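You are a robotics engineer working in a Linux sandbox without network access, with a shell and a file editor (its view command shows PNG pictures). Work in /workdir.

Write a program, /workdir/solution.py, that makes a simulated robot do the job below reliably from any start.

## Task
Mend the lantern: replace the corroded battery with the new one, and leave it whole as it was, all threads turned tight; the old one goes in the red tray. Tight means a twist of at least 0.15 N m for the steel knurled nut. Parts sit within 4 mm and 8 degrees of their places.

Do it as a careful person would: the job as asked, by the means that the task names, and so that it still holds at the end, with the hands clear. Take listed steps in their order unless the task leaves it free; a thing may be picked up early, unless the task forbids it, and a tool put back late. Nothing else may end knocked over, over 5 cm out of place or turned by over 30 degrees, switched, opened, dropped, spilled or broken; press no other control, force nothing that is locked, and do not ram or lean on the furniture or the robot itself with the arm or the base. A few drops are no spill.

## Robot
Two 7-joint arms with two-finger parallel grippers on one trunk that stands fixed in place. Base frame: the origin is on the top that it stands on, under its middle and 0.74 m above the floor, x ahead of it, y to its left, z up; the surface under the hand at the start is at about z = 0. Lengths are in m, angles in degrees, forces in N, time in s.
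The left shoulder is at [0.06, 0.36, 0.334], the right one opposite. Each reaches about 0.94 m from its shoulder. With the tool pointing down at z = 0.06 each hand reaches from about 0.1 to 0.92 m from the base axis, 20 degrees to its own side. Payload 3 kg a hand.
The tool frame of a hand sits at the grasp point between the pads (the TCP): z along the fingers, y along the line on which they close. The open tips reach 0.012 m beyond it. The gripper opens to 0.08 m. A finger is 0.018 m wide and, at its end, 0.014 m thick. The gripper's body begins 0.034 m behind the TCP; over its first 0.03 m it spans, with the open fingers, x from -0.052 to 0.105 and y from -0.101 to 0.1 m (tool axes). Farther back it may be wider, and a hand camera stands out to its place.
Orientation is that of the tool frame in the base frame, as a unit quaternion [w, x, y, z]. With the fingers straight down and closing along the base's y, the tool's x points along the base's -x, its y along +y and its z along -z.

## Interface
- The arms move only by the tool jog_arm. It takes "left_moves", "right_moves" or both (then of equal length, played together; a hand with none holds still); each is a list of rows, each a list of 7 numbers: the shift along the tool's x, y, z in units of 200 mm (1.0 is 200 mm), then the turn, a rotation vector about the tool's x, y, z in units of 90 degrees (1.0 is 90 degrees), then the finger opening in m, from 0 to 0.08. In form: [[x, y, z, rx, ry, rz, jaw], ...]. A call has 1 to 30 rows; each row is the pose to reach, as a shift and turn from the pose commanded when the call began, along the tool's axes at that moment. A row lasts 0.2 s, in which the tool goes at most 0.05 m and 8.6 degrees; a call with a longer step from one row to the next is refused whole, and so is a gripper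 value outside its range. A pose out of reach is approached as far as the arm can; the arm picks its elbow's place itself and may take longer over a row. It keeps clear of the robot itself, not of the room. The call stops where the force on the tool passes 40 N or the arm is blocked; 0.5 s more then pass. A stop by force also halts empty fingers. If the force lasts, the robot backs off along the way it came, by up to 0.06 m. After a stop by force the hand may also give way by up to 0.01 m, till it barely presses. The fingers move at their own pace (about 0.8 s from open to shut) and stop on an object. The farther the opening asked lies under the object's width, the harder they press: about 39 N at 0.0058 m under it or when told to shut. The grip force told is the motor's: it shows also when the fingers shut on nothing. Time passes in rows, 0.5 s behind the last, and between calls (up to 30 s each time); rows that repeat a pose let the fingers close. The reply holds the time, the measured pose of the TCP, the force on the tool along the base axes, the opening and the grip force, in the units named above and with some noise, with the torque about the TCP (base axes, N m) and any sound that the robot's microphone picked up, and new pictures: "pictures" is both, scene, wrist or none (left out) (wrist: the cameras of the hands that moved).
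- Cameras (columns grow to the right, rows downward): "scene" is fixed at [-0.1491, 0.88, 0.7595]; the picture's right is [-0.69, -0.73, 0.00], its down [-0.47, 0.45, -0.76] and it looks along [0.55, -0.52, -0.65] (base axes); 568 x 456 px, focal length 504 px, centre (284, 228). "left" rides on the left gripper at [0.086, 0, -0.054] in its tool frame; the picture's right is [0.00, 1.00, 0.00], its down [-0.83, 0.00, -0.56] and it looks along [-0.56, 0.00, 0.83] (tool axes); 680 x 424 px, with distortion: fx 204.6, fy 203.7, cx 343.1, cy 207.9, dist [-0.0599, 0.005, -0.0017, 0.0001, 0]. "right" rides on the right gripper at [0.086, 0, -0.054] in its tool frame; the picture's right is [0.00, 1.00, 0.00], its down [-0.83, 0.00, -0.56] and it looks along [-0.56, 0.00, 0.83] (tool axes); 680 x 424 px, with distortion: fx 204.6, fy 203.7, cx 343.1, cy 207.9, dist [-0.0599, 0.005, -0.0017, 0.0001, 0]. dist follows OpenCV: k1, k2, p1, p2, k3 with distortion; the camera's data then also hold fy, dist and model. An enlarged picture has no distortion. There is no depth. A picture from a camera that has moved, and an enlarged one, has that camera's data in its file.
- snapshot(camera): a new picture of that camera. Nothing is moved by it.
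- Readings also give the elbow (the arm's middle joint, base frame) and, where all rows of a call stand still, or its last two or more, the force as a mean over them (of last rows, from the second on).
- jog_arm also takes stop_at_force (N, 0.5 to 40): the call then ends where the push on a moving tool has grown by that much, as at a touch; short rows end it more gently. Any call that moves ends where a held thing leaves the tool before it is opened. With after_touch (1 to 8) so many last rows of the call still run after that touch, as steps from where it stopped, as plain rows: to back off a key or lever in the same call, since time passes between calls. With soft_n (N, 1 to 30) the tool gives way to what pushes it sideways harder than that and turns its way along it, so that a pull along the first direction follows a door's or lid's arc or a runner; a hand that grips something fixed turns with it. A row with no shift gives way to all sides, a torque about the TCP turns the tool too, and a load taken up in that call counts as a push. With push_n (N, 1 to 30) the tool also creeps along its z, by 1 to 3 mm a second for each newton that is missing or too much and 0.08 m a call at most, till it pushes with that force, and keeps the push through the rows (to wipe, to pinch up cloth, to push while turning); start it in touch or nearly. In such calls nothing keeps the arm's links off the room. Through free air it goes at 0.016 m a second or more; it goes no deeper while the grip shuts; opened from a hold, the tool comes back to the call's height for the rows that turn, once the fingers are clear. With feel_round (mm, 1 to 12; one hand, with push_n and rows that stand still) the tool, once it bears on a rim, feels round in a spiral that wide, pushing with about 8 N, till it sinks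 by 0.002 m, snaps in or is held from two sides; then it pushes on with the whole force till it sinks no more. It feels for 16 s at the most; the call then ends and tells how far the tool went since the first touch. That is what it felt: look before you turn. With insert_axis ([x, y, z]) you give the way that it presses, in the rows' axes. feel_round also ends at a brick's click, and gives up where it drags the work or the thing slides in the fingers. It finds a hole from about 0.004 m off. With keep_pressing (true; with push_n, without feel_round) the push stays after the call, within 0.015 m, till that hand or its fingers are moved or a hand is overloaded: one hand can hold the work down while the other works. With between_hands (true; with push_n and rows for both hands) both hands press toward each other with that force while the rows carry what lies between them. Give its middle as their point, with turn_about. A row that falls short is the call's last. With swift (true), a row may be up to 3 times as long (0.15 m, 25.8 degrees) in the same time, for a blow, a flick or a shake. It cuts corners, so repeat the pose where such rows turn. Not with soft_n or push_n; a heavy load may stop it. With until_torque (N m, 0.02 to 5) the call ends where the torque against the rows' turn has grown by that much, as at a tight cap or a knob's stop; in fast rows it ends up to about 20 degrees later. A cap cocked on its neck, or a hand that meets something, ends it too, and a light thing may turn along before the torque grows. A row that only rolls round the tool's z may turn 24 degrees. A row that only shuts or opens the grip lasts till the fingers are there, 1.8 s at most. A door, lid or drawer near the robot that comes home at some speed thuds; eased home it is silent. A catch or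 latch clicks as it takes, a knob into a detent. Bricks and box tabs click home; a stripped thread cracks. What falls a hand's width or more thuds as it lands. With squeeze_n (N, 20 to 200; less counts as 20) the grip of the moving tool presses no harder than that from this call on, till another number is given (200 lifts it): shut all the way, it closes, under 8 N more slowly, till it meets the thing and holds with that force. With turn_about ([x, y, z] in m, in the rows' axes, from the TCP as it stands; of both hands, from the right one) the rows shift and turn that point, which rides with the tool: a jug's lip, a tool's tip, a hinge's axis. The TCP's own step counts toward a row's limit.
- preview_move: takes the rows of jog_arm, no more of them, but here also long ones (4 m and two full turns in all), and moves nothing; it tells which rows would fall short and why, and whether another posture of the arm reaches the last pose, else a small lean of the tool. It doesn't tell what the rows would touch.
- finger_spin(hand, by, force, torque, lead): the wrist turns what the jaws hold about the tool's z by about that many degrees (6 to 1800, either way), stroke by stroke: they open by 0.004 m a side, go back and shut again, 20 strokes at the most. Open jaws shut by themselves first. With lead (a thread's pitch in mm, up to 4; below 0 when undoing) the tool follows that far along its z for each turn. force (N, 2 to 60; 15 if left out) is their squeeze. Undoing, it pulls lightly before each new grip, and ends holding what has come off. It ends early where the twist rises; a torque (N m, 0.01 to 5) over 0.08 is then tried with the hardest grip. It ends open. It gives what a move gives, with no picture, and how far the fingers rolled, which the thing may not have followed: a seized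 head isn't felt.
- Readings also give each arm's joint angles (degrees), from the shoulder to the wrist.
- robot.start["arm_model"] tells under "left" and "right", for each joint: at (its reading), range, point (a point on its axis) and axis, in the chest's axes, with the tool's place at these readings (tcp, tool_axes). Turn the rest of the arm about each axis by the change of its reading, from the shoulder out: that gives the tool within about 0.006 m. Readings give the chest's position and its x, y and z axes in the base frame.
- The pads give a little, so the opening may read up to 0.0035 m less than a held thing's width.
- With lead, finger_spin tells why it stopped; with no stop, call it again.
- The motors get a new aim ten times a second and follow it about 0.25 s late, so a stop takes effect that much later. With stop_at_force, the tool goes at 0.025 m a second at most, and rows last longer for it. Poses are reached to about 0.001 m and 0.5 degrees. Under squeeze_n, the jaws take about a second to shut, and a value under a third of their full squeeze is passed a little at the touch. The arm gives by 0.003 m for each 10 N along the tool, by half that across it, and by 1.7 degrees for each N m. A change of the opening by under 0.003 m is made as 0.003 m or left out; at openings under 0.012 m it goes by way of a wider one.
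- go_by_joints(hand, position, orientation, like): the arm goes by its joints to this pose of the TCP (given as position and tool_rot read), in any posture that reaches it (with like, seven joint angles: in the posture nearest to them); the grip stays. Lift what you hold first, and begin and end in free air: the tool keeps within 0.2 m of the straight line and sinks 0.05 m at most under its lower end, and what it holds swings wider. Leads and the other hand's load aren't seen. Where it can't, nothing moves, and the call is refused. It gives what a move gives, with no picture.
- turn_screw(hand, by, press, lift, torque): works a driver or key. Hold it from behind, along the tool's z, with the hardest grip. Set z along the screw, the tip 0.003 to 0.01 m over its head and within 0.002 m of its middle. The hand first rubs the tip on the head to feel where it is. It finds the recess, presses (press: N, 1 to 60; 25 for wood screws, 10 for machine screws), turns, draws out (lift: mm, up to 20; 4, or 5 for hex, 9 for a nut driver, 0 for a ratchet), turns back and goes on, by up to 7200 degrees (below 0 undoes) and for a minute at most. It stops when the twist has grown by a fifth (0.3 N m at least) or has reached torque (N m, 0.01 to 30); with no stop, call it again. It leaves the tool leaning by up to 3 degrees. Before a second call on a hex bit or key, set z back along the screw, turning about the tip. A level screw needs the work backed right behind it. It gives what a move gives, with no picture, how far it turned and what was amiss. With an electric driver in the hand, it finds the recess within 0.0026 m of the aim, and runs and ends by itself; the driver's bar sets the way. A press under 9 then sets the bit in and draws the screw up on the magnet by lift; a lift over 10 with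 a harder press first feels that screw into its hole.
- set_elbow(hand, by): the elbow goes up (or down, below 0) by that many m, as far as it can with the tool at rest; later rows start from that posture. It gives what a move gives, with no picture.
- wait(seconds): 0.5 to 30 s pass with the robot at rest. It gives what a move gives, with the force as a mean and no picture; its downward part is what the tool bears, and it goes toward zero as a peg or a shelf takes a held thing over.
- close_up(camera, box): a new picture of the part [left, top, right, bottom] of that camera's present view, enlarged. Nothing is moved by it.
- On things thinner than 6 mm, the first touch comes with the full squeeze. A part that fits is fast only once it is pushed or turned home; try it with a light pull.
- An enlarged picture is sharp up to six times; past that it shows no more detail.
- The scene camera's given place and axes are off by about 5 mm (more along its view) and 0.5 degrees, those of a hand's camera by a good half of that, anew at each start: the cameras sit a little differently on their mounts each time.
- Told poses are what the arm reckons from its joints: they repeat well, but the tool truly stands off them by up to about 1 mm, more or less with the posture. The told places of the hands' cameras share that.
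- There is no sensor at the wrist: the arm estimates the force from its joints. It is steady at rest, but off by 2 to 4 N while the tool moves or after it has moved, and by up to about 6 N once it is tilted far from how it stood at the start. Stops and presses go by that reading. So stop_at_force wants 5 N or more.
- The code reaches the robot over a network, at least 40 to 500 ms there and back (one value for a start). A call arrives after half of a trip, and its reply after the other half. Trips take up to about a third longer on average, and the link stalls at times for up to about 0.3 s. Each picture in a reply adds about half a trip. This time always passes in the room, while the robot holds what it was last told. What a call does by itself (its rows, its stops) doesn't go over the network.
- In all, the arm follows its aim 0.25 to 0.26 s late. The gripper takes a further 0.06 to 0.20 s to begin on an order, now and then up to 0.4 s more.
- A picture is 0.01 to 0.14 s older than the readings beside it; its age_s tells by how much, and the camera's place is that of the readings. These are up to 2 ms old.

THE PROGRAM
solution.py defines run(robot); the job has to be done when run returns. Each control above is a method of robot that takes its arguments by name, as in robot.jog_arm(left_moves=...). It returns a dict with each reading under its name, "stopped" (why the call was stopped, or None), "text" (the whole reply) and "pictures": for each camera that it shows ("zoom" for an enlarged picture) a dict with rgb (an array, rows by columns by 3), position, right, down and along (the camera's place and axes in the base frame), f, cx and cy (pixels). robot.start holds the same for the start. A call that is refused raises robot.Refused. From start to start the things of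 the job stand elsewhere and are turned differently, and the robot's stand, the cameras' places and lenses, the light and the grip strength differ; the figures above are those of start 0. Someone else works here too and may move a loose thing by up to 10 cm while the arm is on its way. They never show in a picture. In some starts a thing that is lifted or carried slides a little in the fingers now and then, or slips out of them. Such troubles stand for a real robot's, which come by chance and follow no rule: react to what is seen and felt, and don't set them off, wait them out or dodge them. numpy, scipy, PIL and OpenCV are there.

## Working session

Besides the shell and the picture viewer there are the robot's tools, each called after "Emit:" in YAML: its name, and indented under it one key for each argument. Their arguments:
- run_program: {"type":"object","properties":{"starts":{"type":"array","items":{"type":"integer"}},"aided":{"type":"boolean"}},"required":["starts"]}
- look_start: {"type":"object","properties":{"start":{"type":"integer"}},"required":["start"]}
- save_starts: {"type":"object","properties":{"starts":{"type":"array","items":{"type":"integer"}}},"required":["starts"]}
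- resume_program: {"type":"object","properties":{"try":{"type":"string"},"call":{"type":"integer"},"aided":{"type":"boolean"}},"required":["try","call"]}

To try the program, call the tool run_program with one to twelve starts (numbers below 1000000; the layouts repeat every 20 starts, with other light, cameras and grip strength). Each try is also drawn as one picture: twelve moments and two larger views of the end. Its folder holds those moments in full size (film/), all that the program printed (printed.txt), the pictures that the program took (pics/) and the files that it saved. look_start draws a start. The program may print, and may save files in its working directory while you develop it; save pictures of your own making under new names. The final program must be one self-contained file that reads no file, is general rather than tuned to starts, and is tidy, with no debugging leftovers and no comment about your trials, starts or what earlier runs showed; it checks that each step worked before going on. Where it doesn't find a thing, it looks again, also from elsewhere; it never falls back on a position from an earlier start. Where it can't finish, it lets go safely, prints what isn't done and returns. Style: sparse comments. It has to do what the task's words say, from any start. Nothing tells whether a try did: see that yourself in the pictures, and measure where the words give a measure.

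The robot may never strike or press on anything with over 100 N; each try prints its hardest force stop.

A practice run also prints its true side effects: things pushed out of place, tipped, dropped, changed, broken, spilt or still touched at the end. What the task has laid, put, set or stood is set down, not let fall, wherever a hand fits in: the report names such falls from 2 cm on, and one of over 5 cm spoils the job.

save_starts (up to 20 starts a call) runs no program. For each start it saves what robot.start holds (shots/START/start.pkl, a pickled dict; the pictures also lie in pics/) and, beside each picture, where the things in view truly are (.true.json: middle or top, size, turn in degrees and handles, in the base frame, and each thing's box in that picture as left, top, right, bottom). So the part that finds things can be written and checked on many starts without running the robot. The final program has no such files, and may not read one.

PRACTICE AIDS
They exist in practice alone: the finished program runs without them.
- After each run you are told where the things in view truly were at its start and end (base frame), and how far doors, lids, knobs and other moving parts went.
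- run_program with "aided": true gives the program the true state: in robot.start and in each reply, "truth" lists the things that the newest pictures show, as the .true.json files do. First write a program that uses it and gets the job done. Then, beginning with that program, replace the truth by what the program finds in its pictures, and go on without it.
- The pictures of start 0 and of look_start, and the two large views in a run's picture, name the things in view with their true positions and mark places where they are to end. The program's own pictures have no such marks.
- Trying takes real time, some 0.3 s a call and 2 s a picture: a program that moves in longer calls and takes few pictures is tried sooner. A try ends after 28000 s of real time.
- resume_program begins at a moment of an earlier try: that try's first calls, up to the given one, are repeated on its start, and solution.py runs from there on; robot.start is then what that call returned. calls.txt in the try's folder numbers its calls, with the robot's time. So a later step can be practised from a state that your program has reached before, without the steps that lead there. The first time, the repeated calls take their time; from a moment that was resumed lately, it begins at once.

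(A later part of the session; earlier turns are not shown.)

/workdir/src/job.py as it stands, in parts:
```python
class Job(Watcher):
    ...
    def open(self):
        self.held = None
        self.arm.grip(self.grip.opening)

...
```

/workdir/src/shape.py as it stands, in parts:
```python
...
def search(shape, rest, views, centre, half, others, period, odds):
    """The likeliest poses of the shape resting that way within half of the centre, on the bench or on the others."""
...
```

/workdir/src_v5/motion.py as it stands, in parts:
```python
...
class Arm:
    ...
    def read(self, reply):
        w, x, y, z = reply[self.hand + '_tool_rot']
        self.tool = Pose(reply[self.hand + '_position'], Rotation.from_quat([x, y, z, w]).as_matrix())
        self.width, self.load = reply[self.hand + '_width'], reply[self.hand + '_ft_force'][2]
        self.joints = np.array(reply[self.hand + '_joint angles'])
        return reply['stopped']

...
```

```bash
cd /workdir && cat src/shape.py src/trace.py src/x6.py
```

```text
def box(x, y, z, corner=0.0):
    """Corner points in mm; x and y are half sizes or ranges, z is a range."""
    spans = [(-s, s) if np.isscalar(s) else s for s in (x, y, z)]
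    rounding = [(1, 0, 0), (0, 1, 0), (0, 0, 1), (.707, .707, 0), (.707, 0, .707), (0, .707, .707)]
    return np.unique([[spans[k][s[k]] + (2 * s[k] - 1) * corner * (d[k] - 1) for k in range(3)]
                      for s in np.ndindex(2, 2, 2) for d in rounding], axis=0)


def ring(x, radius, z, n=24):
    a = np.arange(n) * 2 * np.pi / n
    return np.stack([x + radius * np.cos(a), radius * np.sin(a), np.full(n, float(z))], -1)


def lathe(x, *profile):
    return np.vstack([ring(x, radius, z) for radius, z in profile])


def patch(x, y, z):
    return np.array([[x[0], -y, z], [x[1], -y, z], [x[1], y, z], [x[0], y, z]], float)


def spread(a, b, counts):
    """So many points along each of the lines from a to b, and the line that each lies on."""
    ends = np.cumsum(counts)
    at = np.arange(ends[-1])
    k = np.searchsorted(ends, at)
    return k, b[k] + (a - b)[k] * ((ends[k] - at) / counts[k])[:, None]


class Shape:
    """Convex pieces (colour, points in mm), and outlines on level faces with their colour on the left."""

    def __init__(self, pieces, marks=()):
        self.pieces, self.marks, self.planes, edges, tints = pieces, marks, [], [], []
        for colour, points in pieces:
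            hull = ConvexHull(points / 1000)
            self.planes.append(np.unique(hull.equations.round(6), axis=0))
            for i, k in np.ndindex(len(hull.simplices), 3):
                j = hull.neighbors[i, k]
                m, n = hull.equations[[i, j], :3]
                if j > i and m @ n < 0.9999:
                    edges.append([*hull.points[np.delete(hull.simplices[i], k)], m, n, (m + n) / 2])
                    tints.append(COLOURS.index(colour))
        for colour, points in marks:
            facing = UP if points[0, 2] > 0 else -UP
            for a, b in zip(points / 1000, np.roll(points, -1, 0) / 1000):
                edges.append([a, b, facing, facing, np.cross(b - a, UP) / np.linalg.norm(b - a)])
                tints.append(COLOURS.index(colour))
        self.a, self.b, self.m, self.n, self.out = np.array(edges).transpose(1, 0, 2)
        self.tint, self.bend = np.array(tints), np.sum(self.m * self.n, 1)
        self.corners = np.vstack([points for _, points in pieces]) / 1000
        self.middle = (self.corners.min(0) + self.corners.max(0)) / 2
        self.radius = np.linalg.norm(self.corners - self.middle, axis=1).max()

    def lying(self, R):
        """The pose that is turned by R and touches the bench, with its middle over the origin."""
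        return Pose([*-R[:2] @ self.middle, -np.min(self.corners @ R[2])], R)

    def hides(self, points, eye):
        hidden = np.zeros(len(points), bool)
        for planes in self.planes:
            start = points @ planes[:, :3].T + planes[:, 3] + 0.0002
            rise = (eye - points) @ planes[:, :3].T
            t = -start / np.where(np.abs(rise) < 1e-12, 1e-12, rise)
            hidden |= np.where(rise < 0, t, 0).max(1, initial=0) < np.where(rise >= 0, t, 1).min(1, initial=1)
        return hidden

    @cached_property
    def cloud(self):
        points = np.linspace(self.a, self.b, 11).reshape(-1, 3)
        points = np.vstack([points * [k, k, 1] for k in (1, 0.5, 0)])
        return points[np.unique((points / 0.012).round(), axis=0, return_index=True)[1]]

    def top(self, pose, points):
        """The height of the upper side at each point's place, and its colour (-1: the shape is not there)."""
        height, tint = np.zeros(points.shape[:-1]), np.full(points.shape[:-1], -1)
        for (colour, _), planes in zip(self.pieces, self.planes):
            slope = planes[:, :3] @ pose.R[2]
            slope[np.abs(slope) < 1e-6] = 1e-9
            z = -(pose.local(points * [1, 1, 0]) @ planes[:, :3].T + planes[:, 3]) / slope
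            top = np.where(slope > 0, z, 9).min(-1)
            higher = top > np.maximum(np.where(slope < 0, z, -9).max(-1), height)
            height[higher], tint[higher] = top[higher], COLOURS.index(colour)
        return height, tint

    def from_above(self, pose):
        """Points on the upper side with their colours, and points just beside the shape."""
        corners = pose.place(self.corners)
        low, high = corners.min(0), corners.max(0)
        cell = np.sqrt(np.prod((high - low)[:2])) / 14
        points = grid((low + high) / 2, (high - low) / 2 + 2.5 * cell, cell, 0.0)
        points[..., 2], tint = self.top(pose, points)
        own = pose.local(points)
        for colour, outline in self.marks:
            a = outline / 1000
            left = np.cross(np.roll(a, -1, 0) - a, own[..., None, :] - a)[..., 2] > 0
            tint[left.all(2) & (np.abs(own[..., 2] - a[0, 2]) < 0.002)] = COLOURS.index(colour)
        gap, nearest = ndimage.distance_transform_edt(tint < 0, return_indices=True)
        points[..., 2] = points[tuple(nearest)][..., 2]
        return points[tint >= 0], tint[tint >= 0], points[(gap > 1.2) & (gap < 2.3)]

    def facing(self, eye):
        """Which edges show from the eye, and which of them are creases."""
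        first, second = (eye @ normal.T > np.sum(self.a * normal, 1) for normal in (self.m, self.n))
        crease = first & second & (self.bend < 0.5)
        return (first != second) | crease | (first & (self.bend == 1)), crease

    def outline(self, pose, view, spacing, others=()):
        """Points on the edges in view, the outward way in the picture, and the colour that ends there (-1: none)."""
        shown, crease = self.facing(pose.local(view.camera().p))
        shown = np.flatnonzero(shown)
        a, b = pose.place(self.a[shown]), pose.place(self.b[shown])
        k, points = spread(a, b, np.linalg.norm(view.project(a) - view.project(b), axis=1).clip(1e-6, 600) / spacing)
        uv = view.project(points)
        across = (view.project(points + (b - a)[k] * 0.01) - uv)[:, ::-1] * [-1, 1]
        outward = view.project(points + self.out[shown[k]] @ pose.R.T * 1e-4) - uv
        across *= (np.sign(np.sum(across * outward, 1)) / (np.linalg.norm(across, axis=1) + 1e-12))[:, None]
        keep = view.inside(uv) & view.unhidden(points, [(self, pose), *others])
        return points[keep], across[keep], np.where(crease, -1, self.tint)[shown[k]][keep]


def nearest_edges(view, uv, across, tint, reach):
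    """For each point the offset in pixels to the likeliest edge across it, and a weight for that."""
    offsets = np.arange(-reach - 3, reach + 3.1, 0.5)
    line = uv[:, None] + offsets[:, None] * across[:, None]
    side = across[:, None, ::-1] * [-1, 1]
    profile = sum(lookup(view.smooth, line + k * side) for k in (-1.2, 0, 1.2)) / 3
    slope = np.linalg.norm(profile[:, 6:-4] - profile[:, 4:-6], axis=2)
    before, here, after = slope[:, :-2], slope[:, 1:-1], slope[:, 2:]
    strength = here / (profile[:, 6:-6].mean(2) + 40)
    agrees = np.zeros_like(here)
    for k in set(tint) - {-1}:
        colour = lookup(view.colours[k], line[tint == k])
        agrees[tint == k] = colour[:, 1:-11] - colour[:, 11:-1]
    peak = (here > before) & (here >= after) & (strength > 0.025) & view.inside(line[:, 6:-6])
    worth = peak * strength / (strength + 0.1) * np.clip(0.25 + agrees, 0.03, 1)
    offsets = offsets[6:-6]
    k = np.argmax(worth * np.exp(-0.5 * (offsets / (0.7 * reach)) ** 2), 1)
    i = np.arange(len(uv))
    bow = np.minimum(before - 2 * here + after, -1e-6)[i, k]
    return offsets[k] + np.clip(0.25 * (before - after)[i, k] / bow, -0.5, 0.5), worth[i, k]


FLAT = np.diag([0.02, 0.02, 0, 0, 0, 0.3])
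FREE = np.diag([0.01, 0.01, 0.01, 0.3, 0.3, 0.3])
SLID = np.diag([0, 0, 0.005, 0, 0, 0])
STUCK = np.diag([0.001, 0.001, 0.02, 0.05, 0.05, 0.02])
MOUNT = np.array([0.003, 0.003, 0.003, 0.006, 0.006, 0.006])


def fit(shape, pose, views, doubt=FLAT, others=(), reach=0.004, calibrate=False):
    """Move the pose till the shape's edges lie on the pictures'; returns it and the share that do."""
    moved, share, lens = np.zeros(6), 0.0, views[0].lens
    for stage in (1, 1, 0.7, 0.5, 0.35, 0.25, 0.15, 0.1, 0, 0):
        H, g = np.eye(12), -np.concatenate([moved, lens.mount / MOUNT * calibrate])
        hits, total = 0.0, 1e-9
        for view in views:
            scale = view.focal[0] / np.linalg.norm(pose.place(shape.corners.mean(0)) - view.camera().p)
            span = int(np.clip(reach * stage * scale, 2, 30))
            points, across, tint = shape.outline(pose, view, 3, others)
            if len(points) < 5:
                continue
            uv = view.project(points)
            offset, worth = nearest_edges(view, uv, across, tint, span)
            shifts = [view.project(pose.nudged(d * 1e-3).place(pose.local(points))) for d in doubt.T]
            shifts += [view.project(points, d * 1e-3) for d in np.diag(MOUNT)] if calibrate else [uv] * 6
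            J = np.sum((np.array(shifts) - uv) * across, 2).T * 1e3
            weight = worth / (1 + (offset / (0.35 * span)) ** 2) / span
            H += J.T @ (J * weight[:, None])
            g += J.T @ (offset * weight)
            hits += np.sum((worth > 0) & (np.abs(offset) < max(1.0, 0.0005 * scale)))
            total += len(points)
        step = np.linalg.solve(H, g)
        pose, moved, share = pose.nudged(doubt @ step[:6]), moved + step[:6], hits / total
        lens.mount += step[6:] * MOUNT
    return pose, share


def best_fit(shape, guesses, view, doubt=FLAT, others=(), reach=0.004):
    best = (None, -1.0)
    for guess in guesses:
        best = max(best, fit(shape, guess, [view], doubt, others, reach), key=lambda found: found[1])
        if best[1] > 0.8:
            break
    return best


def aligned(shape, pose, views, others, reach=0.01):
    """The pose, shifted along the bench and turned a little, at which the most edges lie on the pictures' edges."""
    middle = Pose(pose.place(shape.middle))
    turns = [middle.turned(angle) @ middle.inverse() for angle in (0, -4, 4)]
    shifts, score = grid((0, 0), (reach, reach), reach / 5, 0.0).reshape(-1, 3), np.zeros((3, 121))
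    for view in views:
        scale = view.focal[0] / np.linalg.norm(middle.p - view.camera().p)
        points, across, tint = shape.outline(pose, view, max(3, scale / 400), others)
        if len(points):
            uv = view.project(np.array([turned.place(points) for turned in turns])[:, None] + shifts[:, None])
            inner, outer = (uv + side * across * max(1.2, scale * reach / 7) for side in (-1, 1))
            step = np.linalg.norm(lookup(view.smooth, inner) - lookup(view.smooth, outer), axis=-1)
            agrees = np.zeros_like(step)
            for k in set(tint) - {-1}:
                agrees[..., tint == k] = np.subtract(*(lookup(view.colours[k], at[:, :, tint == k]) for at in (inner, outer)))
            score += np.sum(step / (step + 25) * np.clip(0.5 + agrees, 0, 1), -1)
    i, j = np.unravel_index(score.argmax(), score.shape)
    return Pose(shifts[j]) @ turns[i] @ pose


def likeness(sight, views, R=np.eye(3), places=np.zeros((1, 3))):
    """How well the colours seen agree with a shape's sight from above, turned by R and moved to each of the places."""
    points, tint, beside = sight
    kinds, counts = np.unique(tint, return_counts=True)
    scores, weights = [], []
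    for view in views:
        uv = view.project(places[:, None] + points @ R.T)
        shares = [lookup(view.colours[k], uv[:, tint == k]).mean(1) for k in kinds]
        spill = lookup(view.colours[kinds[counts.argmax()]], view.project(places[:, None] + beside @ R.T)).mean(1)
        inner = np.exp(np.average(np.log(np.array(shares) + 0.05), 0, np.sqrt(counts)))
        scores.append(inner * (1 - 0.8 * spill))
        weights.append(view.inside(uv).mean(1) ** 2)
    return np.sum(np.multiply(scores, weights), 0) / (np.sum(weights, 0) + 0.3)


def search(shape, rest, views, centre, half, others, period, odds):
    """The likeliest poses of the shape resting that way within half of the centre, on the bench or on the others."""
    sight = points, tint, _ = shape.from_above(rest)
    cell = min(np.ptp(points[:, :2], axis=0).min() / 6, 0.008)
    places = grid(centre, half, cell, 0.0)
    places[..., 2] = np.max([places[..., 2], *[other.top(pose, places)[0] for other, pose in others]], 0)
    key = points[tint == tint.min()]
    seen = [lookup(v.colours[tint.min()], v.project(places + UP * np.median(key[:, 2])), np.nan) for v in views]
    away = ndimage.distance_transform_edt(np.nansum(np.subtract(seen, 0.5), 0) <= 0) * cell
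    places = places[(away < np.hypot(*key[:, :2].T).min() + 1.5 * cell) & (odds(places) > 0)]
    for twin in (pose.place(shape.middle) for other, pose in others if other is shape):
        places = places[np.linalg.norm((places - twin)[:, :2], axis=1) > 4 * cell]
    places = places[::len(places) // 3000 + 1]
    period = period if abs(rest.R[2, 2]) > 0.99 else 360
    yaws = np.arange(0, period, max(12, 60 * cell / np.abs(points[:, :2]).max()))
    scores = np.array([likeness(sight, views, turn('z', yaw), places) for yaw in yaws]) if len(places) else np.zeros(1)
    found = []
    while len(found) < 4 and scores.max() > 0.2:
        weighed = scores * (scores > 0.2) * odds(places)
        i, j = np.unravel_index(weighed.argmax(), scores.shape)
        found.append((weighed.max(), standing(*places[j], yaws[i]) @ rest))
        scores[np.ix_(np.abs(wrap(yaws - yaws[i], period)) < 30, np.linalg.norm(places - places[j], axis=1) < 0.02)] = 0
    return found


def on_edges(shape, poses, view, width):
    """For each of a stack of poses, how well its outline lies within width of edges of its colour."""
    length = np.linalg.norm(shape.b - shape.a, axis=1)
    k, points = spread(shape.a, shape.b, 100 * length / length.sum())
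    eyes = np.einsum('ni,nij->nj', view.camera().p - poses.p, poses.R)
    shown, crease = (flags[:, k] for flags in shape.facing(eyes))
    across = np.cross((shape.b - shape.a)[k], eyes[:, None] - points)
    across *= (width * np.sign(np.sum(across * shape.out[k], -1)) / np.linalg.norm(across, axis=-1))[..., None]
    sides = [view.project(poses.place(points + side * across)) for side in (-1, 1)]
    step = np.linalg.norm(np.subtract(*(lookup(view.smooth, uv) for uv in sides)), axis=-1)
    inner, outer = (lookup(view.colours[shape.tint[0]], uv) for uv in sides)
    return np.average(inner * step / (step + 25) * (1 - 0.5 * outer * ~crease) * view.inside(sides[1]), 1, shown)


def search_askew(shape, views, centre):
    """The likeliest pose of the shape turned anyhow near the centre, and that pose upside down."""
    rng, half = np.random.default_rng(0), min(shape.radius, 0.03)
    middles = centre * [1, 1, 0] + rng.uniform([-half, -half, 0], [half, half, 0.16], (30000, 3))
    odds = np.prod([lookup(view.colours[shape.tint[0]], view.project(middles)) + 0.1 for view in views], 0)
    middles, turns = rng.choice(middles, 10000, p=odds / odds.sum()), Rotation.random(10000, rng).as_matrix()
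    for width in np.geomspace(0.16, 0.03, 9):
        poses = Pose(middles - turns @ shape.middle, turns)
        score = np.sum([on_edges(shape, poses, view, width * shape.radius) for view in views], 0)
        sunk = poses.p[:, 2] + np.min(turns[:, 2] @ shape.corners.T, 1) < -2 * width * shape.radius
        best = np.repeat(np.argsort(sunk - score / len(views))[:200], 10)
        middles = rng.normal(middles[best], 0.6 * width * shape.radius)
        turns = spin(rng.normal(0, 0.8 * width, middles.shape)) @ turns[best]
    return [poses[best[0]] @ Pose(shape.middle, turn('x', angle)) @ Pose(-shape.middle) for angle in (0, 180)]


def judge(shape, guess, views, others, doubt=FLAT):
    """A score from edges and colours, the share of edges found, and the pose after a fit."""
    pose, share = fit(shape, aligned(shape, guess, views, others) if doubt is FLAT else guess, views, doubt, others, 0.006)
    return share * likeness(shape.from_above(pose), views)[0], share, pose


import pickle, json, time, traceback, sys
TR = open('trace.txt', 'w', buffering=1)
QUIET = False
def tr(*a): print(*a, file=TR)
np.set_printoptions(precision=4, suppress=True, linewidth=200)
STATE = dict(n=0, t=0, truth={}, job=None, pic=0, fits=[])
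WATCH = ('orange lantern', 'new battery', 'lantern hood', 'lantern handle', 'steel knurled nut', 'red tray', 'corroded', 'contact', 'leaflet', 'red bolt', 'long valve', 'blue gauge')
def tilt_of(R): return np.degrees(np.arccos(np.clip(R[2, 2], -1, 1)))
class Proxy:
    def __init__(s, robot): s._r = robot; s.start = robot.start; s.Refused = robot.Refused
    def __getattr__(s, name):
        f = getattr(s._r, name)
        def call(**kw):
            rep = f(**kw); STATE['n'] += 1; STATE['t'] = rep.get('time', STATE['t'])
            extra = [l for l in rep['text'].split('\n') if not l.startswith(('time', 'left_', 'right_', 'chest')) and 'joints allow' not in l and l.strip()]
            opts = {k: v for k, v in kw.items() if not k.endswith('moves')}
            if name in ('snapshot', 'close_up'):
                STATE['pic'] = STATE['n']; STATE['last'] = list(rep['pictures'].values())[0]
                tr('  #%d %s' % (STATE['n'], name), opts.get('box', ''))
            elif 'left_position' in rep:
                w, x, y, z = rep['left_tool_rot']; R = Rotation.from_quat([x, y, z, w]).as_matrix()
                tr('  #%d t%.0f %s%d' % (STATE['n'], STATE['t'], name[:3], len(kw.get('left_moves', []))), opts or '', rep['left_position'], 'yaw %.1f tilt %.1f' % (wrap(yaw_of(R)), 180 - tilt_of(R)), 'f', rep['left_ft_force'], 'tz', rep['left_ft_torque'][2], 'w', rep['left_width'], 'q', np.round(rep['left_joint angles'][:3]).astype(int), ('STOP ' + str(rep['stopped'])[:60]) if rep['stopped'] else '', ' | '.join(l for l in extra if not l.startswith('stopped')))
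            else: tr('  #%d %s' % (STATE['n'], name), ' | '.join(extra))
            if name in ('snapshot', 'close_up'):
                now = {}; STATE.setdefault('alltruth', []).append([t for t in rep.get('truth', []) if 'centre' in t])
                for t in rep.get('truth', []):
                    if any(k in t['name'] for k in WATCH) and 'centre' in t: now.setdefault(t['name'], []).append((*t['centre'], t['yaw'], t['tilt']))
                    new = [e for e in v if e not in STATE['truth'].get(k, [])[-3:]]
                    if new: tr('      T', k, *new); STATE['truth'][k] = STATE['truth'].get(k, [])[-2:] + new if k in ('leaflet', 'steel knurled nut') else new
            return rep
        return call
def shape_name(shape):
    return next((k for k, v in globals().items() if v is shape), {6: 'HOODED', 11: 'LIDDED', 13: 'WHOLE'}.get(len(shape.pieces), 'OTHER'))
_fit = fit
def note_fit(by, shape, pose, out, share, views, others, calibrate=False):
    tr('    fit', shape_name(shape), by, out.p, 'yaw %.1f tilt %.1f' % (out.yaw, tilt_of(out.R)), 'moved', (1000 * (out.p - pose.p)).round(1), '%.1f' % wrap(out.yaw - pose.yaw), 'share %.2f' % share, ('mount %s' % (views[0].lens.mount * 1000).round(1)) if calibrate else '')
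    STATE['fits'].append(dict(call=STATE['n'], by=by, shape=shape_name(shape), start=(pose.p, pose.R), out=(out.p, out.R), share=share, mount=views[0].lens.mount.copy(), cast=views[0].lens.cast.copy(),
                              others=[(shape_name(s), p.p, p.R) for s, p in others], views=[getattr(v, 'call', None) for v in views], hands=[getattr(v, 'hand', None) for v in views]))
def fit(shape, pose, views, *a, **kw):
    out, share = _fit(shape, pose, views, *a, **kw)
    by = sys._getframe(1).f_code.co_name
    if by not in ('judge', '_best_fit', 'best_fit'): note_fit(by, shape, pose, out, share, views, kw.get('others', a[1] if len(a) > 1 else ()), kw.get('calibrate'))
    return out, share
_best_fit = best_fit
def best_fit(shape, guesses, view, *a, **kw):
    out, share = _best_fit(shape, guesses, view, *a, **kw)
    note_fit(sys._getframe(1).f_code.co_name, shape, guesses[0], out, share, [view], kw.get('others', a[1] if len(a) > 1 else ()))
    return out, share
_cands = Job.candidates
def _c(self, part, views, centre, half, rests):
    t = time.process_time(); out = _cands(self, part, views, centre, half, rests)
    def which(p): return int(np.argmax([r.R[2] @ p.R[2] for r in part.rests]))
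    tr('    cands', part.name, 'half', half[0], '%.1fs' % (time.process_time() - t), *['[%.2f %.2f r%d %s]' % (a, b, which(p), (p.place(part.shape.middle) * 1000).round().astype(int)) for a, b, p in out[:4]])
    STATE.setdefault('finds', []).append(dict(call=STATE['n'], part=self.parts.index(part), views=[v.call for v in views], hands=[v.hand for v in views], centre=centre, half=half, mount=self.lens.mount.copy(), cast=self.lens.cast.copy(),
        poses=[p.pose and (p.pose.p, p.pose.R) for p in self.parts], mounted=[self.parts.index(p) for p in self.mounted], truth=STATE.get('alltruth', [])[-3:]))
    return out
Job.candidates = _c
_next_grip = Job.next_grip
def _bg(self, part):
    t = time.process_time(); g, place = _next_grip(self, part)
    tool = part.pose @ g
    tr('    grip', 'plain' if g is part.grip else 'regrasp' if place else 'skew', (g.p * 1000).round(), 'w %.4f' % g.width, 'lean %.0f' % (180 - tilt_of(tool.R)), 'effort %.2f' % self.effort(self.room(part), tool, g.opening), '%.1fs' % (time.process_time() - t))
    if place: note_place(self, part, *place, g, g.opening, t)
    return g, place
Job.next_grip = _bg
def note_place(self, part, rel, rest, hold, opening, t):
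    tool = rel @ hold
    tr('    parking', rest.p, 'rest', int(np.argmax([r.R[2] @ rest.R[2] for r in part.rests])), 'tip %.0f' % rel.apart(rest)[1], 'lean %.0f' % (180 - tilt_of(tool.R)), 'cz %.1f' % (rest @ hold).R[2, 1], 'effort %.2f' % self.effort(self.room(part), tool, opening), '%.1fs' % (time.process_time() - t))
_parking = Job.free_place
def _pk(self, part, hold, opening):
    t = time.process_time(); place = _parking(self, part, hold, opening); note_place(self, part, *place, hold, opening, t)
    return place
Job.free_place = _pk
def traced(name):
    f = getattr(Job, name)
    def g(self, *a, **kw):
        if name != 'picture': tr(name.upper(), *[x.name for x in a if isinstance(x, Part)], 't%.0f' % STATE['t'])
        out = f(self, *a, **kw)
        if name == 'picture': out.call = STATE['n']; out.hand = (self.arm.width, self.arm.tool.p, self.arm.tool.R)
        return out
    setattr(Job, name, g)
for _n in 'wrench picture survey calibrate move_lantern return_lantern take_off park pick_up put_on screw_on set_down find recover free_hand see_on_studs remove refit discard examine set_right lift square_up give_up fetch shift look_on_lantern'.split():
    if hasattr(Job, _n): traced(_n)
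_see_hold = Job.see_hold
def _sh(self):
    before = self.hold
    _see_hold(self)
    tr('    slide', ((self.hold.p - before.p) * 1000).round(1))
Job.see_hold = _sh
_init = Job.__init__
def _i(self, robot): _init(self, robot); STATE['job'] = self
Job.__init__ = _i
_tinit = Exception.__init__
def _t(self, *a): _tinit(self, *a); tr('!!', type(self).__name__, *a); QUIET or print('!! #%d' % STATE['n'], str(a[0])[:60])
Trouble.__init__ = _t
_run = run
def run(robot):
    try: _run(Proxy(robot))
    except Exception: tr(traceback.format_exc()); print(traceback.format_exc()[-600:])
    finally:
        pickle.dump(STATE['fits'], open('fits.pkl', 'wb')); pickle.dump(STATE.get('finds', []), open('finds.pkl', 'wb')); STATE['job'].bench and pickle.dump(STATE['job'].bench.height, open('height.pkl', 'wb')); print('t=%.0f calls=%d' % (STATE['t'], STATE['n']))


QUIET = True
RNG = np.random.default_rng()
_jog = Arm.jog
SLIPS = []
def _slipjog(self, rows, pressing=False, **options):
    job = STATE['job']; part = job.held
    callers = [sys._getframe(k).f_code.co_name for k in range(1, 5)]
    if part and part is not job.body and 'travel' in callers and not options and len(rows) > 2 and job.grip is part.grip and sum(p is part for p in SLIPS) < 1 and RNG.random() < 0.4:
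        high = [k for k, (pose, _) in enumerate(rows) if (pose @ job.hold).p[2] > 0.06]
        if high:
            k = high[int(len(high) * RNG.random() ** 2)]; SLIPS.append(part)
            tr('DROP', part.name, 'row', k, 'of', len(rows), (rows[k][0] @ job.hold).p)
            _jog(self, rows[:k + 1] + [(pose, job.grip.width + 0.008) for pose, _ in (rows + rows[-1:])[k + 1:k + 2]])
            self.grip(0.0)
            raise Trouble('slip')
    return _jog(self, rows, pressing, **options)
Arm.jog = _slipjog
```

```bash
cd /workdir && cat tq.py && python3 tq.py 031 && ls && ls runs 2>/dev/null | tail -5
```

```text
import sys,re,glob
for run in sorted(glob.glob('runs/%s_*'%sys.argv[1])):
    L=open(run+'/trace.txt').read().split('SCREW_ON')[1:]; out=[]
    for block in L:
        W=block.split('WRENCH')
        if len(W)<2: continue
        rows=[]; last=None
        for l in W[-1].split('\n')[1:]:
            if l[:1].isupper(): break
            m=re.search(r'yaw ([-\d.]+) tilt .* f \[.*, ([-\d.]+)\] tz ([-\d.]+) w ([\d.]+)',l)
            if m and float(m[4])<0.023: rows.append([float(m[2]),float(m[3]),None])
            m=re.search(r'fit .* moved \[.*\] ([-\d.]+) share',l)
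            if m and rows and rows[-1][2] is None: rows[-1][2]=float(m[1])
        P=[r for r in rows if r[0]>10]
        out.append('w%d F%.0f tz %s | follow %s'%(len(W)-1,P[-1][0],' '.join('%.2f'%r[1] for r in (P[:1]+P[1:][-3:])),[r[2] for r in P[-2:]]))
    print(run[-3:],'   '.join('%-62s'%o for o in out))
161 w2 F24 tz -0.02 0.08 -0.04 0.17 | follow [-0.1, -5.9]            w2 F20 tz -0.06 0.02 0.09 0.03 | follow [-3.5, -5.5]          
162 w2 F24 tz 0.05 -0.01 0.23 0.18 | follow [-1.7, -7.3]             w1 F19 tz -0.13 0.21 0.14 0.17 | follow [-3.9, -7.4]          
163 w2 F19 tz 0.14 0.16 0.31 0.18 | follow [-4.8, -8.6]              w2 F21 tz 0.12 0.29 0.46 0.32 | follow [-3.7, -9.0]           
164 w2 F23 tz 0.15 0.19 | follow [-0.5, -5.7]                        w2 F21 tz 0.09 0.36 0.31 0.38 | follow [-4.0, -8.3]           
165 w1 F21 tz 0.31 0.23 0.34 0.40 | follow [-3.7, -6.2]              w2 F22 tz 0.12 0.39 0.41 0.43 | follow [-1.0, -5.3]           
166 w2 F22 tz 0.10 0.12 0.17 0.47 | follow [-4.1, -5.7]              w2 F23 tz 0.03 0.26 0.28 0.42 | follow [-4.5, -9.1]           
167 w3 F24 tz 0.18 0.45 | follow [-0.4, -8.7]                        w2 F23 tz 0.11 0.12 0.32 0.37 | follow [-3.3, -5.2]           
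168 w2 F27 tz 0.19 -0.09 0.08 0.27 | follow [-0.1, -5.2]             w2 F27 tz 0.01 0.24 0.36 0.33 | follow [-1.7, -5.2]           
169 w1 F23 tz 0.04 0.24 0.17 0.36 | follow [-3.0, -7.2]              w1 F18 tz -0.06 0.11 0.22 0.39 | follow [-0.8, -5.3]          
170 w2 F19 tz 0.01 0.21 0.29 0.28 | follow [-3.5, -5.8]              w2 F21 tz -0.09 0.26 0.21 0.28 | follow [-0.4, -9.2]          
171 w2 F24 tz 0.26 0.40 | follow [-0.9, -6.8]                        w2 F23 tz 0.01 0.29 0.23 0.47 | follow [-1.5, -5.2]           
172 w2 F24 tz 0.27 0.25 0.32 0.42 | follow [-4.8, -7.3]              w2 F22 tz 0.28 0.24 0.42 0.49 | follow [-2.7, -8.0]           
B10.pkl
B13.pkl
R5.pkl
R5b.pkl
R7.pkl
S.pkl
S5.pkl
W5.pkl
__pycache__
a.out
b.out
ba.out
ba.py
ba_src
build.sh
dev.py
e1.py
e2.py
e3.py
e4.py
e5.py
e6.py
e7.py
ed.py
geo.py
ik.py
kin.py
lost.py
mc.py
mc10.py
mc11.py
mc12.py
mc13.py
mc2.py
mc3.py
mc4.py
mc5.py
mc6.py
mc7.py
mc8.py
mc9.py
mont.py
pics
pv.py
reach.py
runs
shots
solution.py
src
src_v0
src_v1
src_v2
src_v3
src_v4
src_v5
start0
story.sh
t1.py
t10.py
t11.py
t12.py
t13.py
t14.py
t15.py
t16.py
t17.py
t18.py
t19.py
t2.py
t20.py
t21.py
t22.py
t23.py
t3.out
t3.py
t4.py
t5.py
t6.py
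t7.py
t8.py
t9.py
tab.py
tb.sh
tn.sh
tq.py
tum.py
tv.sh
v
031_start168
031_start169
031_start170
031_start171
031_start172
```

```bash
cd /workdir && ls runs/031_start161 && cat runs/031_start161/printed.txt | tail -30; grep -n "WRENCH" runs/031_start161/trace.txt | tail -4; tail -75 runs/031_start161/trace.txt | cut -c1-190
```

```text
calls.txt
film
film.png
finds.pkl
fits.pkl
height.pkl
pics
printed.txt
solution.py
trace.txt
t=1144 calls=482
511:WRENCH nut t884
543:WRENCH nut t911
638:WRENCH nut t1068
670:WRENCH nut t1095
    fit LIDDED fit_lantern [0.3613 0.501  0.    ] yaw -91.7 tilt 0.0 moved [ 0.  -0.4  0. ] -0.2 share 0.71 
WRENCH nut t1068
  #430 t1070 jog1  [0.363, 0.5436, 0.1473] yaw -52.0 tilt 0.2 f [0.8, 1.3, 0.2] tz -0.22 w 0.0292 q [-43 -12  13]  
  #431 t1072 jog2  [0.3631, 0.5437, 0.1473] yaw -52.0 tilt 0.2 f [1.2, 1.7, 0.1] tz -0.22 w 0.0206 q [-43 -12  13]  
  #432 t1074 jog7  [0.3636, 0.5437, 0.1459] yaw -52.0 tilt 0.3 f [-4.2, -1.3, 23.2] tz -0.2 w 0.0206 q [-43 -11  13]  
  #433 close_up [40, 117, 528, 420]
    fit LIDDED fit_lantern [0.3614 0.5013 0.    ] yaw -91.6 tilt 0.0 moved [0.  0.3 0. ] 0.1 share 0.72 
  #434 t1076 jog2  [0.3636, 0.5437, 0.1454] yaw -61.8 tilt 0.3 f [-1.1, -1.5, 23.3] tz -0.02 w 0.0206 q [-42 -11  12]  
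  #435 close_up [60, 131, 526, 421]
    fit LIDDED fit_lantern [0.3617 0.5015 0.    ] yaw -91.6 tilt 0.0 moved [ 0.3  0.2 -0. ] -0.1 share 0.75 
  #436 t1078 jog2  [0.3636, 0.5437, 0.1454] yaw -71.8 tilt 0.2 f [-4.1, -1.6, 21.0] tz -0.18 w 0.0206 q [-40 -11  10]  
  #437 close_up [80, 135, 536, 419]
    fit LIDDED fit_lantern [0.3617 0.5014 0.    ] yaw -91.6 tilt 0.0 moved [-0.  -0.2 -0. ] 0.1 share 0.80 
  #438 t1080 jog2  [0.3635, 0.544, 0.1451] yaw -82.0 tilt 0.2 f [-3.5, -0.8, 20.7] tz 0.04 w 0.0206 q [-39 -11   8]  
  #439 close_up [101, 140, 547, 418]
    fit LIDDED fit_lantern [ 0.3617  0.5016 -0.    ] yaw -91.6 tilt 0.0 moved [ 0.   0.2 -0. ] -0.1 share 0.72 
  #440 t1083 jog2  [0.3634, 0.544, 0.1451] yaw -91.8 tilt 0.2 f [-4.0, -1.2, 20.7] tz -0.1 w 0.0206 q [-37 -11   7]  
  #441 close_up [119, 144, 554, 415]
    fit LIDDED fit_lantern [ 0.3619  0.5017 -0.    ] yaw -91.7 tilt 0.0 moved [0.2 0.1 0. ] -0.0 share 0.81 
  #442 t1085 jog2  [0.3634, 0.5441, 0.1451] yaw -101.7 tilt 0.3 f [-2.7, 0.0, 21.5] tz -0.06 w 0.0206 q [-36 -11   5]  
  #443 close_up [126, 140, 573, 419]
    fit LIDDED fit_lantern [ 0.362   0.5017 -0.    ] yaw -91.8 tilt 0.0 moved [ 0.1 -0.1 -0. ] -0.2 share 0.77 
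  #444 t1087 jog2  [0.3634, 0.5443, 0.145] yaw -111.5 tilt 0.5 f [-1.5, -0.2, 21.0] tz 0.07 w 0.0206 q [-35 -11   4]  
  #445 close_up [133, 136, 590, 422]
    fit LIDDED fit_lantern [ 0.3625  0.502  -0.    ] yaw -92.5 tilt 0.0 moved [0.5 0.3 0. ] -0.7 share 0.81 
  #446 t1089 jog2  [0.3633, 0.5446, 0.1452] yaw -121.4 tilt 0.3 f [-2.8, -1.0, 20.7] tz -0.01 w 0.0206 q [-33 -11   2]  
  #447 close_up [143, 132, 608, 422]
    fit LIDDED fit_lantern [ 0.3622  0.5025 -0.    ] yaw -92.8 tilt 0.0 moved [-0.3  0.5  0. ] -0.3 share 0.76 
  #448 t1091 jog2  [0.3637, 0.5452, 0.1451] yaw -131.3 tilt 0.3 f [-2.8, 4.3, 21.9] tz 0.08 w 0.0206 q [-32 -10   0]  
  #449 close_up [152, 129, 623, 423]
    fit LIDDED fit_lantern [ 0.3617  0.5031 -0.    ] yaw -94.1 tilt 0.0 moved [-0.5  0.6  0. ] -1.3 share 0.66 
  #450 t1094 jog3  [0.3627, 0.5437, 0.145] yaw -131.8 tilt 0.1 f [0.9, 3.6, -0.7] tz -0.08 w 0.0206 q [-36 -11   5]  
  #451 t1095 jog2  [0.3628, 0.5434, 0.1462] yaw -131.9 tilt 0.1 f [-0.1, 2.3, -1.4] tz -0.08 w 0.0287 q [-36 -11   5]  
WRENCH nut t1095
  #452 t1098 jog10  [0.364, 0.546, 0.1477] yaw -54.0 tilt 0.2 f [0.7, 0.3, -0.6] tz -0.1 w 0.0287 q [-44 -11  13]  
  #453 t1100 jog2  [0.3639, 0.5457, 0.1475] yaw -54.3 tilt 0.2 f [-0.6, -1.3, -1.3] tz -0.11 w 0.021 q [-43 -11  13]  
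  #454 t1102 jog7  [0.365, 0.5468, 0.1457] yaw -54.3 tilt 0.1 f [-5.5, -3.0, 24.5] tz -0.06 w 0.0211 q [-43 -10  13]  
  #455 close_up [42, 118, 528, 421]
    fit LIDDED fit_lantern [ 0.3608  0.5032 -0.    ] yaw -96.2 tilt 0.0 moved [-1.   0.1  0. ] -2.1 share 0.68 
  #456 t1104 jog2  [0.366, 0.5471, 0.1451] yaw -63.8 tilt 0.3 f [-0.8, -3.4, 22.4] tz 0.07 w 0.0211 q [-42 -10  12]  
  #457 close_up [55, 129, 526, 422]
    fit LIDDED fit_lantern [ 0.3596  0.5042 -0.    ] yaw -98.5 tilt 0.0 moved [-1.2  1.  -0. ] -2.3 share 0.66 
  #458 t1106 jog2  [0.3663, 0.5468, 0.1451] yaw -74.1 tilt 0.2 f [-1.5, -1.2, 22.4] tz 0.02 w 0.0206 q [-41 -10  10]  
  #459 close_up [70, 134, 531, 421]
    fit LIDDED fit_lantern [ 0.3595  0.5042 -0.    ] yaw -98.6 tilt 0.0 moved [-0.1  0.1 -0. ] -0.1 share 0.72 
  #460 t1108 jog2  [0.3667, 0.5475, 0.1451] yaw -83.5 tilt 0.5 f [0.9, 2.9, 19.2] tz 0.09 w 0.0206 q [-40 -10   9]  
  #461 close_up [90, 139, 540, 420]
    fit LIDDED fit_lantern [ 0.3573  0.506  -0.    ] yaw -102.1 tilt 0.0 moved [-2.2  1.8  0. ] -3.5 share 0.78 
  #462 t1111 jog2  [0.3667, 0.5479, 0.1451] yaw -93.8 tilt 0.6 f [-1.1, 1.3, 20.4] tz 0.03 w 0.0206 q [-38 -10   7]  
  #463 close_up [104, 142, 547, 418]
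    fit LIDDED fit_lantern [ 0.3535  0.5077 -0.    ] yaw -107.6 tilt 0.0 moved [-3.8  1.7 -0. ] -5.5 share 0.77 
  #464 t1113 jog3  [0.3647, 0.5461, 0.1451] yaw -94.2 tilt 0.4 f [3.3, 2.1, -0.1] tz -0.11 w 0.0206 q [-41 -10  11]  
  #465 t1115 jog2  [0.3648, 0.5461, 0.1463] yaw -94.2 tilt 0.2 f [1.3, 1.2, -1.4] tz -0.21 w 0.0287 q [-41 -11  11]  
  #466 t1116 jog2  [0.3669, 0.5489, 0.1466] yaw -107.6 tilt 0.2 f [-0.3, 0.3, -0.5] tz -0.17 w 0.0287 q [-39 -10   8]  
  #467 t1117 jog2  [0.3669, 0.5489, 0.1466] yaw -107.5 tilt 0.2 f [-0.3, 0.7, -0.7] tz -0.16 w 0.0287 q [-39 -10   8]  
  #468 t1119 jog3  [0.3663, 0.5488, 0.2072] yaw -107.5 tilt 0.2 f [1.1, 1.8, -1.2] tz -0.23 w 0.0287 q [-38 -21   7]  
  #469 close_up [170, 126, 474, 316]
    fit LIDDED fit_lantern [ 0.3518  0.5056 -0.    ] yaw -107.9 tilt 0.0 moved [-1.7 -2.1  0. ] -0.3 share 0.77 
    fit NUT see [0.3649 0.5467 0.131 ] yaw -106.2 tilt 0.0 moved [-0.1  0.2  0. ] 1.7 share 0.87 
RETURN_LANTERN t1119
  #470 t1123 jog14  [0.3804, 0.4962, 0.217] yaw -17.9 tilt 29.9 f [0.6, 0.7, 1.3] tz -0.06 w 0.0377 q [-53 -12  38]  
  #471 t1124 jog1 {'stop_at_force': 15} [0.3801, 0.4964, 0.2136] yaw -18.1 tilt 29.9 f [0.4, 1.8, -0.6] tz 0.02 w 0.0377 q [-53 -12  38]  
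  #472 close_up [233, 123, 450, 258]
    fit LIDDED fit_lantern [ 0.3518  0.5056 -0.    ] yaw -108.0 tilt 0.0 moved [ 0. -0.  0.] -0.1 share 0.91 
  #473 t1126 jog1  [0.3729, 0.4984, 0.2011] yaw -18.0 tilt 29.9 f [0.7, 2.4, -0.3] tz -0.01 w 0.0377 q [-53 -11  38]  
  #474 t1130 jog12 {'stop_at_force': 7} [0.352, 0.5062, 0.162] yaw -18.1 tilt 29.9 f [-0.5, 1.5, -0.9] tz 0.03 w 0.0377 q [-54  -8  37]  
  #475 t1131 jog2  [0.3516, 0.5059, 0.162] yaw -18.0 tilt 30.1 f [0.5, 0.6, 0.5] tz 0.0 w 0.0155 q [-54  -8  37]  
  #476 t1133 jog3  [0.3515, 0.5053, 0.1726] yaw -18.1 tilt 30.0 f [0.7, 2.1, -10.8] tz -0.01 w 0.0155 q [-54 -10  36]  
  #477 t1136 jog12  [0.2542, 0.4029, 0.1723] yaw 6.8 tilt 29.8 f [2.4, 1.6, -11.3] tz 0.0 w 0.0155 q [-41 -32  35]  
  #478 t1138 jog6 {'stop_at_force': 6} [0.2534, 0.4035, 0.1625] yaw 6.6 tilt 29.8 f [0.4, 0.9, -9.2] tz -0.06 w 0.0155 q [-41 -30  36] STOP stopped in row 6 (left hand): the force on the too
  #479 t1140 jog2  [0.2538, 0.4036, 0.1622] yaw 6.6 tilt 29.8 f [-0.4, 1.8, -0.8] tz 0.0 w 0.0374 q [-41 -30  36]  
  #480 t1142 jog4  [0.2836, 0.4073, 0.2145] yaw 6.6 tilt 29.8 f [-0.2, 0.1, -2.3] tz -0.17 w 0.0374 q [-41 -32  33]  
  #481 close_up [233, 122, 449, 257]
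    fit LIDDED fit_lantern [0.2549 0.4036 0.    ] yaw -83.2 tilt 0.0 moved [0.8 0.4 0. ] 0.1 share 0.91 
  #482 t1144 jog3  [0.2832, 0.4064, 0.3302] yaw 6.6 tilt 29.6 f [1.8, 0.2, -1.5] tz -0.23 w 0.0374 q [-41 -43  27]  
```

```bash
cd /workdir && cat > tq2.py <<'EOF'
import sys,re,glob
import numpy as np
for run in sorted(glob.glob('runs/%s_*'%sys.argv[1])):
    T=open(run+'/trace.txt').read()
    for W in T.split('WRENCH')[1:]:
        rows=[]
        for l in W.split('\n')[1:]:
            if l[:1].isupper(): break
            m=re.search(r'\[[-\d.]+, [-\d.]+, ([-\d.]+)\] yaw ([-\d.]+) tilt .* f \[.*, ([-\d.]+)\] tz ([-\d.]+) w ([\d.]+)',l)
            if m: rows.append([float(x) for x in m.groups()]+[None])
            m=re.search(r'fit .* moved \[.*\] ([-\d.]+) share',l)
            if m and rows and rows[-1][-1] is None: rows[-1][-1]=float(m[1])
        k=max(i for i,r in enumerate(rows[:13]) if r[2]>10)
        R=rows[1:k+3]
        print(run[-3:],'z',' '.join('%.1f'%(r[0]*1000-140) for r in R),'| F',' '.join('%.0f'%r[2] for r in R[1:-1]))
EOF
python3 tq2.py 031 | head -50
```

```text
161 z 7.3 5.2 5.1 5.1 5.3 5.3 5.5 6.0 | F 20 22 23 23 23 0
161 z 7.2 5.3 5.2 5.4 5.4 5.4 5.2 5.9 | F 24 23 27 23 24 -1
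161 z 7.3 5.3 5.2 5.2 5.1 5.1 5.3 5.3 5.3 5.3 5.4 6.2 | F 21 25 25 24 24 23 23 21 20 -2
161 z 6.8 5.3 5.1 5.1 5.2 4.9 5.2 6.4 | F 24 26 25 26 24 -1
161 z 7.3 5.9 5.4 5.4 5.1 5.1 5.1 5.0 5.2 5.1 5.0 6.2 | F 23 23 21 21 21 22 21 21 22 -1
161 z 7.5 5.7 5.1 5.1 5.1 5.1 5.1 6.3 | F 24 22 22 19 20 -0
162 z 7.1 5.2 5.2 5.2 5.2 5.2 5.5 6.0 | F 24 25 25 26 26 1
162 z 6.8 5.4 5.4 5.4 5.4 5.4 5.2 5.3 | F 26 26 26 26 25 -0
162 z 7.3 5.3 5.3 5.2 5.2 5.1 5.1 5.1 5.2 5.2 5.2 6.4 | F 25 26 26 25 26 24 26 24 24 1
162 z 6.6 5.3 5.2 5.2 5.2 5.2 5.3 5.2 4.8 5.1 6.2 | F 27 26 26 25 26 25 25 24 1
162 z 7.4 5.5 5.5 5.5 5.4 5.4 5.4 5.3 5.3 5.2 5.5 6.2 | F 25 23 24 23 22 23 22 22 19 0
163 z 7.3 5.2 5.1 5.1 5.1 5.1 5.4 6.4 | F 23 26 26 24 24 -1
163 z 6.9 5.1 5.1 5.1 5.1 5.1 5.3 5.6 | F 27 27 26 26 25 -1
163 z 7.2 5.5 5.3 5.3 5.2 5.2 5.1 5.1 5.1 5.1 5.4 6.5 | F 26 26 28 26 23 22 23 24 23 0
163 z 7.2 5.3 5.1 5.4 5.1 5.1 4.9 5.0 5.0 5.0 5.3 6.4 | F 27 24 23 24 20 24 27 24 19 -1
163 z 7.5 5.4 5.3 5.2 5.2 5.1 5.1 5.1 5.0 5.1 5.2 6.2 | F 22 24 25 22 23 23 22 21 22 1
163 z 6.3 5.1 5.0 5.0 5.0 5.1 6.2 | F 24 23 21 21 0
164 z 6.9 5.5 5.3 5.3 5.3 5.3 5.3 6.1 | F 22 23 23 23 21 -0
164 z 7.0 5.8 5.4 5.3 5.3 5.4 5.5 6.2 | F 19 23 21 23 22 -2
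164 z 7.3 5.4 5.4 5.3 5.3 5.2 5.2 5.2 5.1 5.1 5.4 6.3 | F 26 25 25 24 25 24 22 21 22 -1
164 z 6.6 5.4 5.2 5.1 5.9 | F 25 23 -0
164 z 7.5 5.7 5.6 5.5 5.5 5.2 5.2 5.2 5.1 5.1 5.4 6.1 | F 23 25 24 24 24 23 19 21 19 -1
164 z 6.9 5.4 5.1 5.1 5.1 5.2 5.2 6.2 | F 22 22 22 23 21 -1
165 z 6.9 5.0 5.0 5.0 5.0 5.0 5.4 6.5 | F 25 25 25 26 24 -1
165 z 7.0 5.2 5.1 5.1 5.1 5.1 5.4 5.9 | F 24 25 25 25 25 -1
165 z 7.1 5.4 5.3 5.3 5.3 5.2 5.2 4.9 5.2 5.1 5.4 6.3 | F 23 21 22 23 23 23 20 21 21 -1
165 z 7.2 5.5 5.4 5.3 5.3 5.2 5.0 5.0 4.9 4.9 5.2 6.2 | F 24 24 25 24 23 20 22 20 20 -1
165 z 6.8 5.4 5.1 5.1 5.1 5.1 5.1 5.1 5.1 6.2 | F 24 24 24 23 22 22 22 -1
166 z 6.8 5.7 4.8 4.8 4.8 4.8 5.4 5.7 | F 24 20 21 21 22 -1
166 z 6.8 5.1 5.0 5.0 5.0 5.0 5.6 5.5 | F 24 23 21 21 21 -2
166 z 7.0 5.2 5.1 5.1 4.9 4.9 4.8 4.8 4.8 4.8 5.0 6.0 | F 27 25 26 25 26 27 25 26 25 1
166 z 7.2 4.7 4.6 4.8 4.7 4.9 4.9 4.9 6.2 | F 26 26 25 24 22 22 0
166 z 7.2 5.3 5.2 5.1 5.0 5.0 4.9 4.7 4.7 4.7 5.0 7.0 | F 24 24 24 24 24 23 23 23 24 -0
166 z 6.6 4.7 4.8 5.0 5.0 5.0 5.0 4.9 4.7 5.8 | F 27 24 22 22 23 22 23 1
167 z 7.1 5.7 5.7 5.6 5.5 5.5 5.5 6.6 | F 25 26 27 26 24 1
167 z 6.9 5.3 5.3 5.2 5.2 5.3 5.7 6.3 | F 23 23 23 25 23 1
167 z 6.7 5.5 5.5 5.4 5.4 5.4 5.3 5.3 5.3 5.2 5.3 6.3 | F 30 29 30 30 28 27 29 28 27 -0
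167 z 6.9 5.3 5.2 4.9 4.9 5.0 5.1 5.1 5.0 5.0 5.2 5.4 | F 28 27 28 28 28 29 26 26 26 2
167 z 7.3 5.1 5.2 5.4 6.4 | F 26 24 0
167 z 7.2 5.5 5.4 5.4 5.4 5.3 5.3 5.3 5.3 5.4 5.5 6.4 | F 26 27 24 24 24 22 21 21 21 2
167 z 6.9 5.5 5.1 5.3 5.2 5.3 6.3 | F 26 21 23 23 1
168 z 6.8 5.3 5.2 5.2 5.0 5.0 5.5 5.7 | F 24 23 24 21 22 -0
168 z 6.7 5.3 5.1 5.1 5.1 5.1 5.4 6.4 | F 26 26 26 25 25 0
168 z 6.6 5.2 5.1 5.1 5.0 5.0 5.0 4.9 4.9 5.3 5.1 6.2 | F 25 29 27 26 26 26 25 25 25 0
168 z 6.6 5.2 5.0 4.8 4.9 4.9 5.2 6.0 | F 27 25 24 24 27 -2
168 z 7.2 5.0 4.9 4.9 4.8 4.8 4.7 4.7 5.0 5.0 5.3 6.2 | F 27 26 27 24 25 25 25 25 25 0
168 z 7.1 5.2 5.0 5.1 4.8 4.8 4.9 6.1 | F 27 28 27 26 27 0
169 z 7.0 6.7 6.6 6.3 6.2 6.0 5.9 5.8 | F 28 27 26 26 26 0
169 z 6.8 6.6 6.4 6.3 6.2 6.1 6.1 6.1 | F 29 29 25 24 24 -1
169 z 7.1 6.0 5.7 5.5 4.8 4.7 4.5 4.4 4.7 4.8 4.9 5.8 | F 27 29 28 25 23 24 24 22 23 0
```

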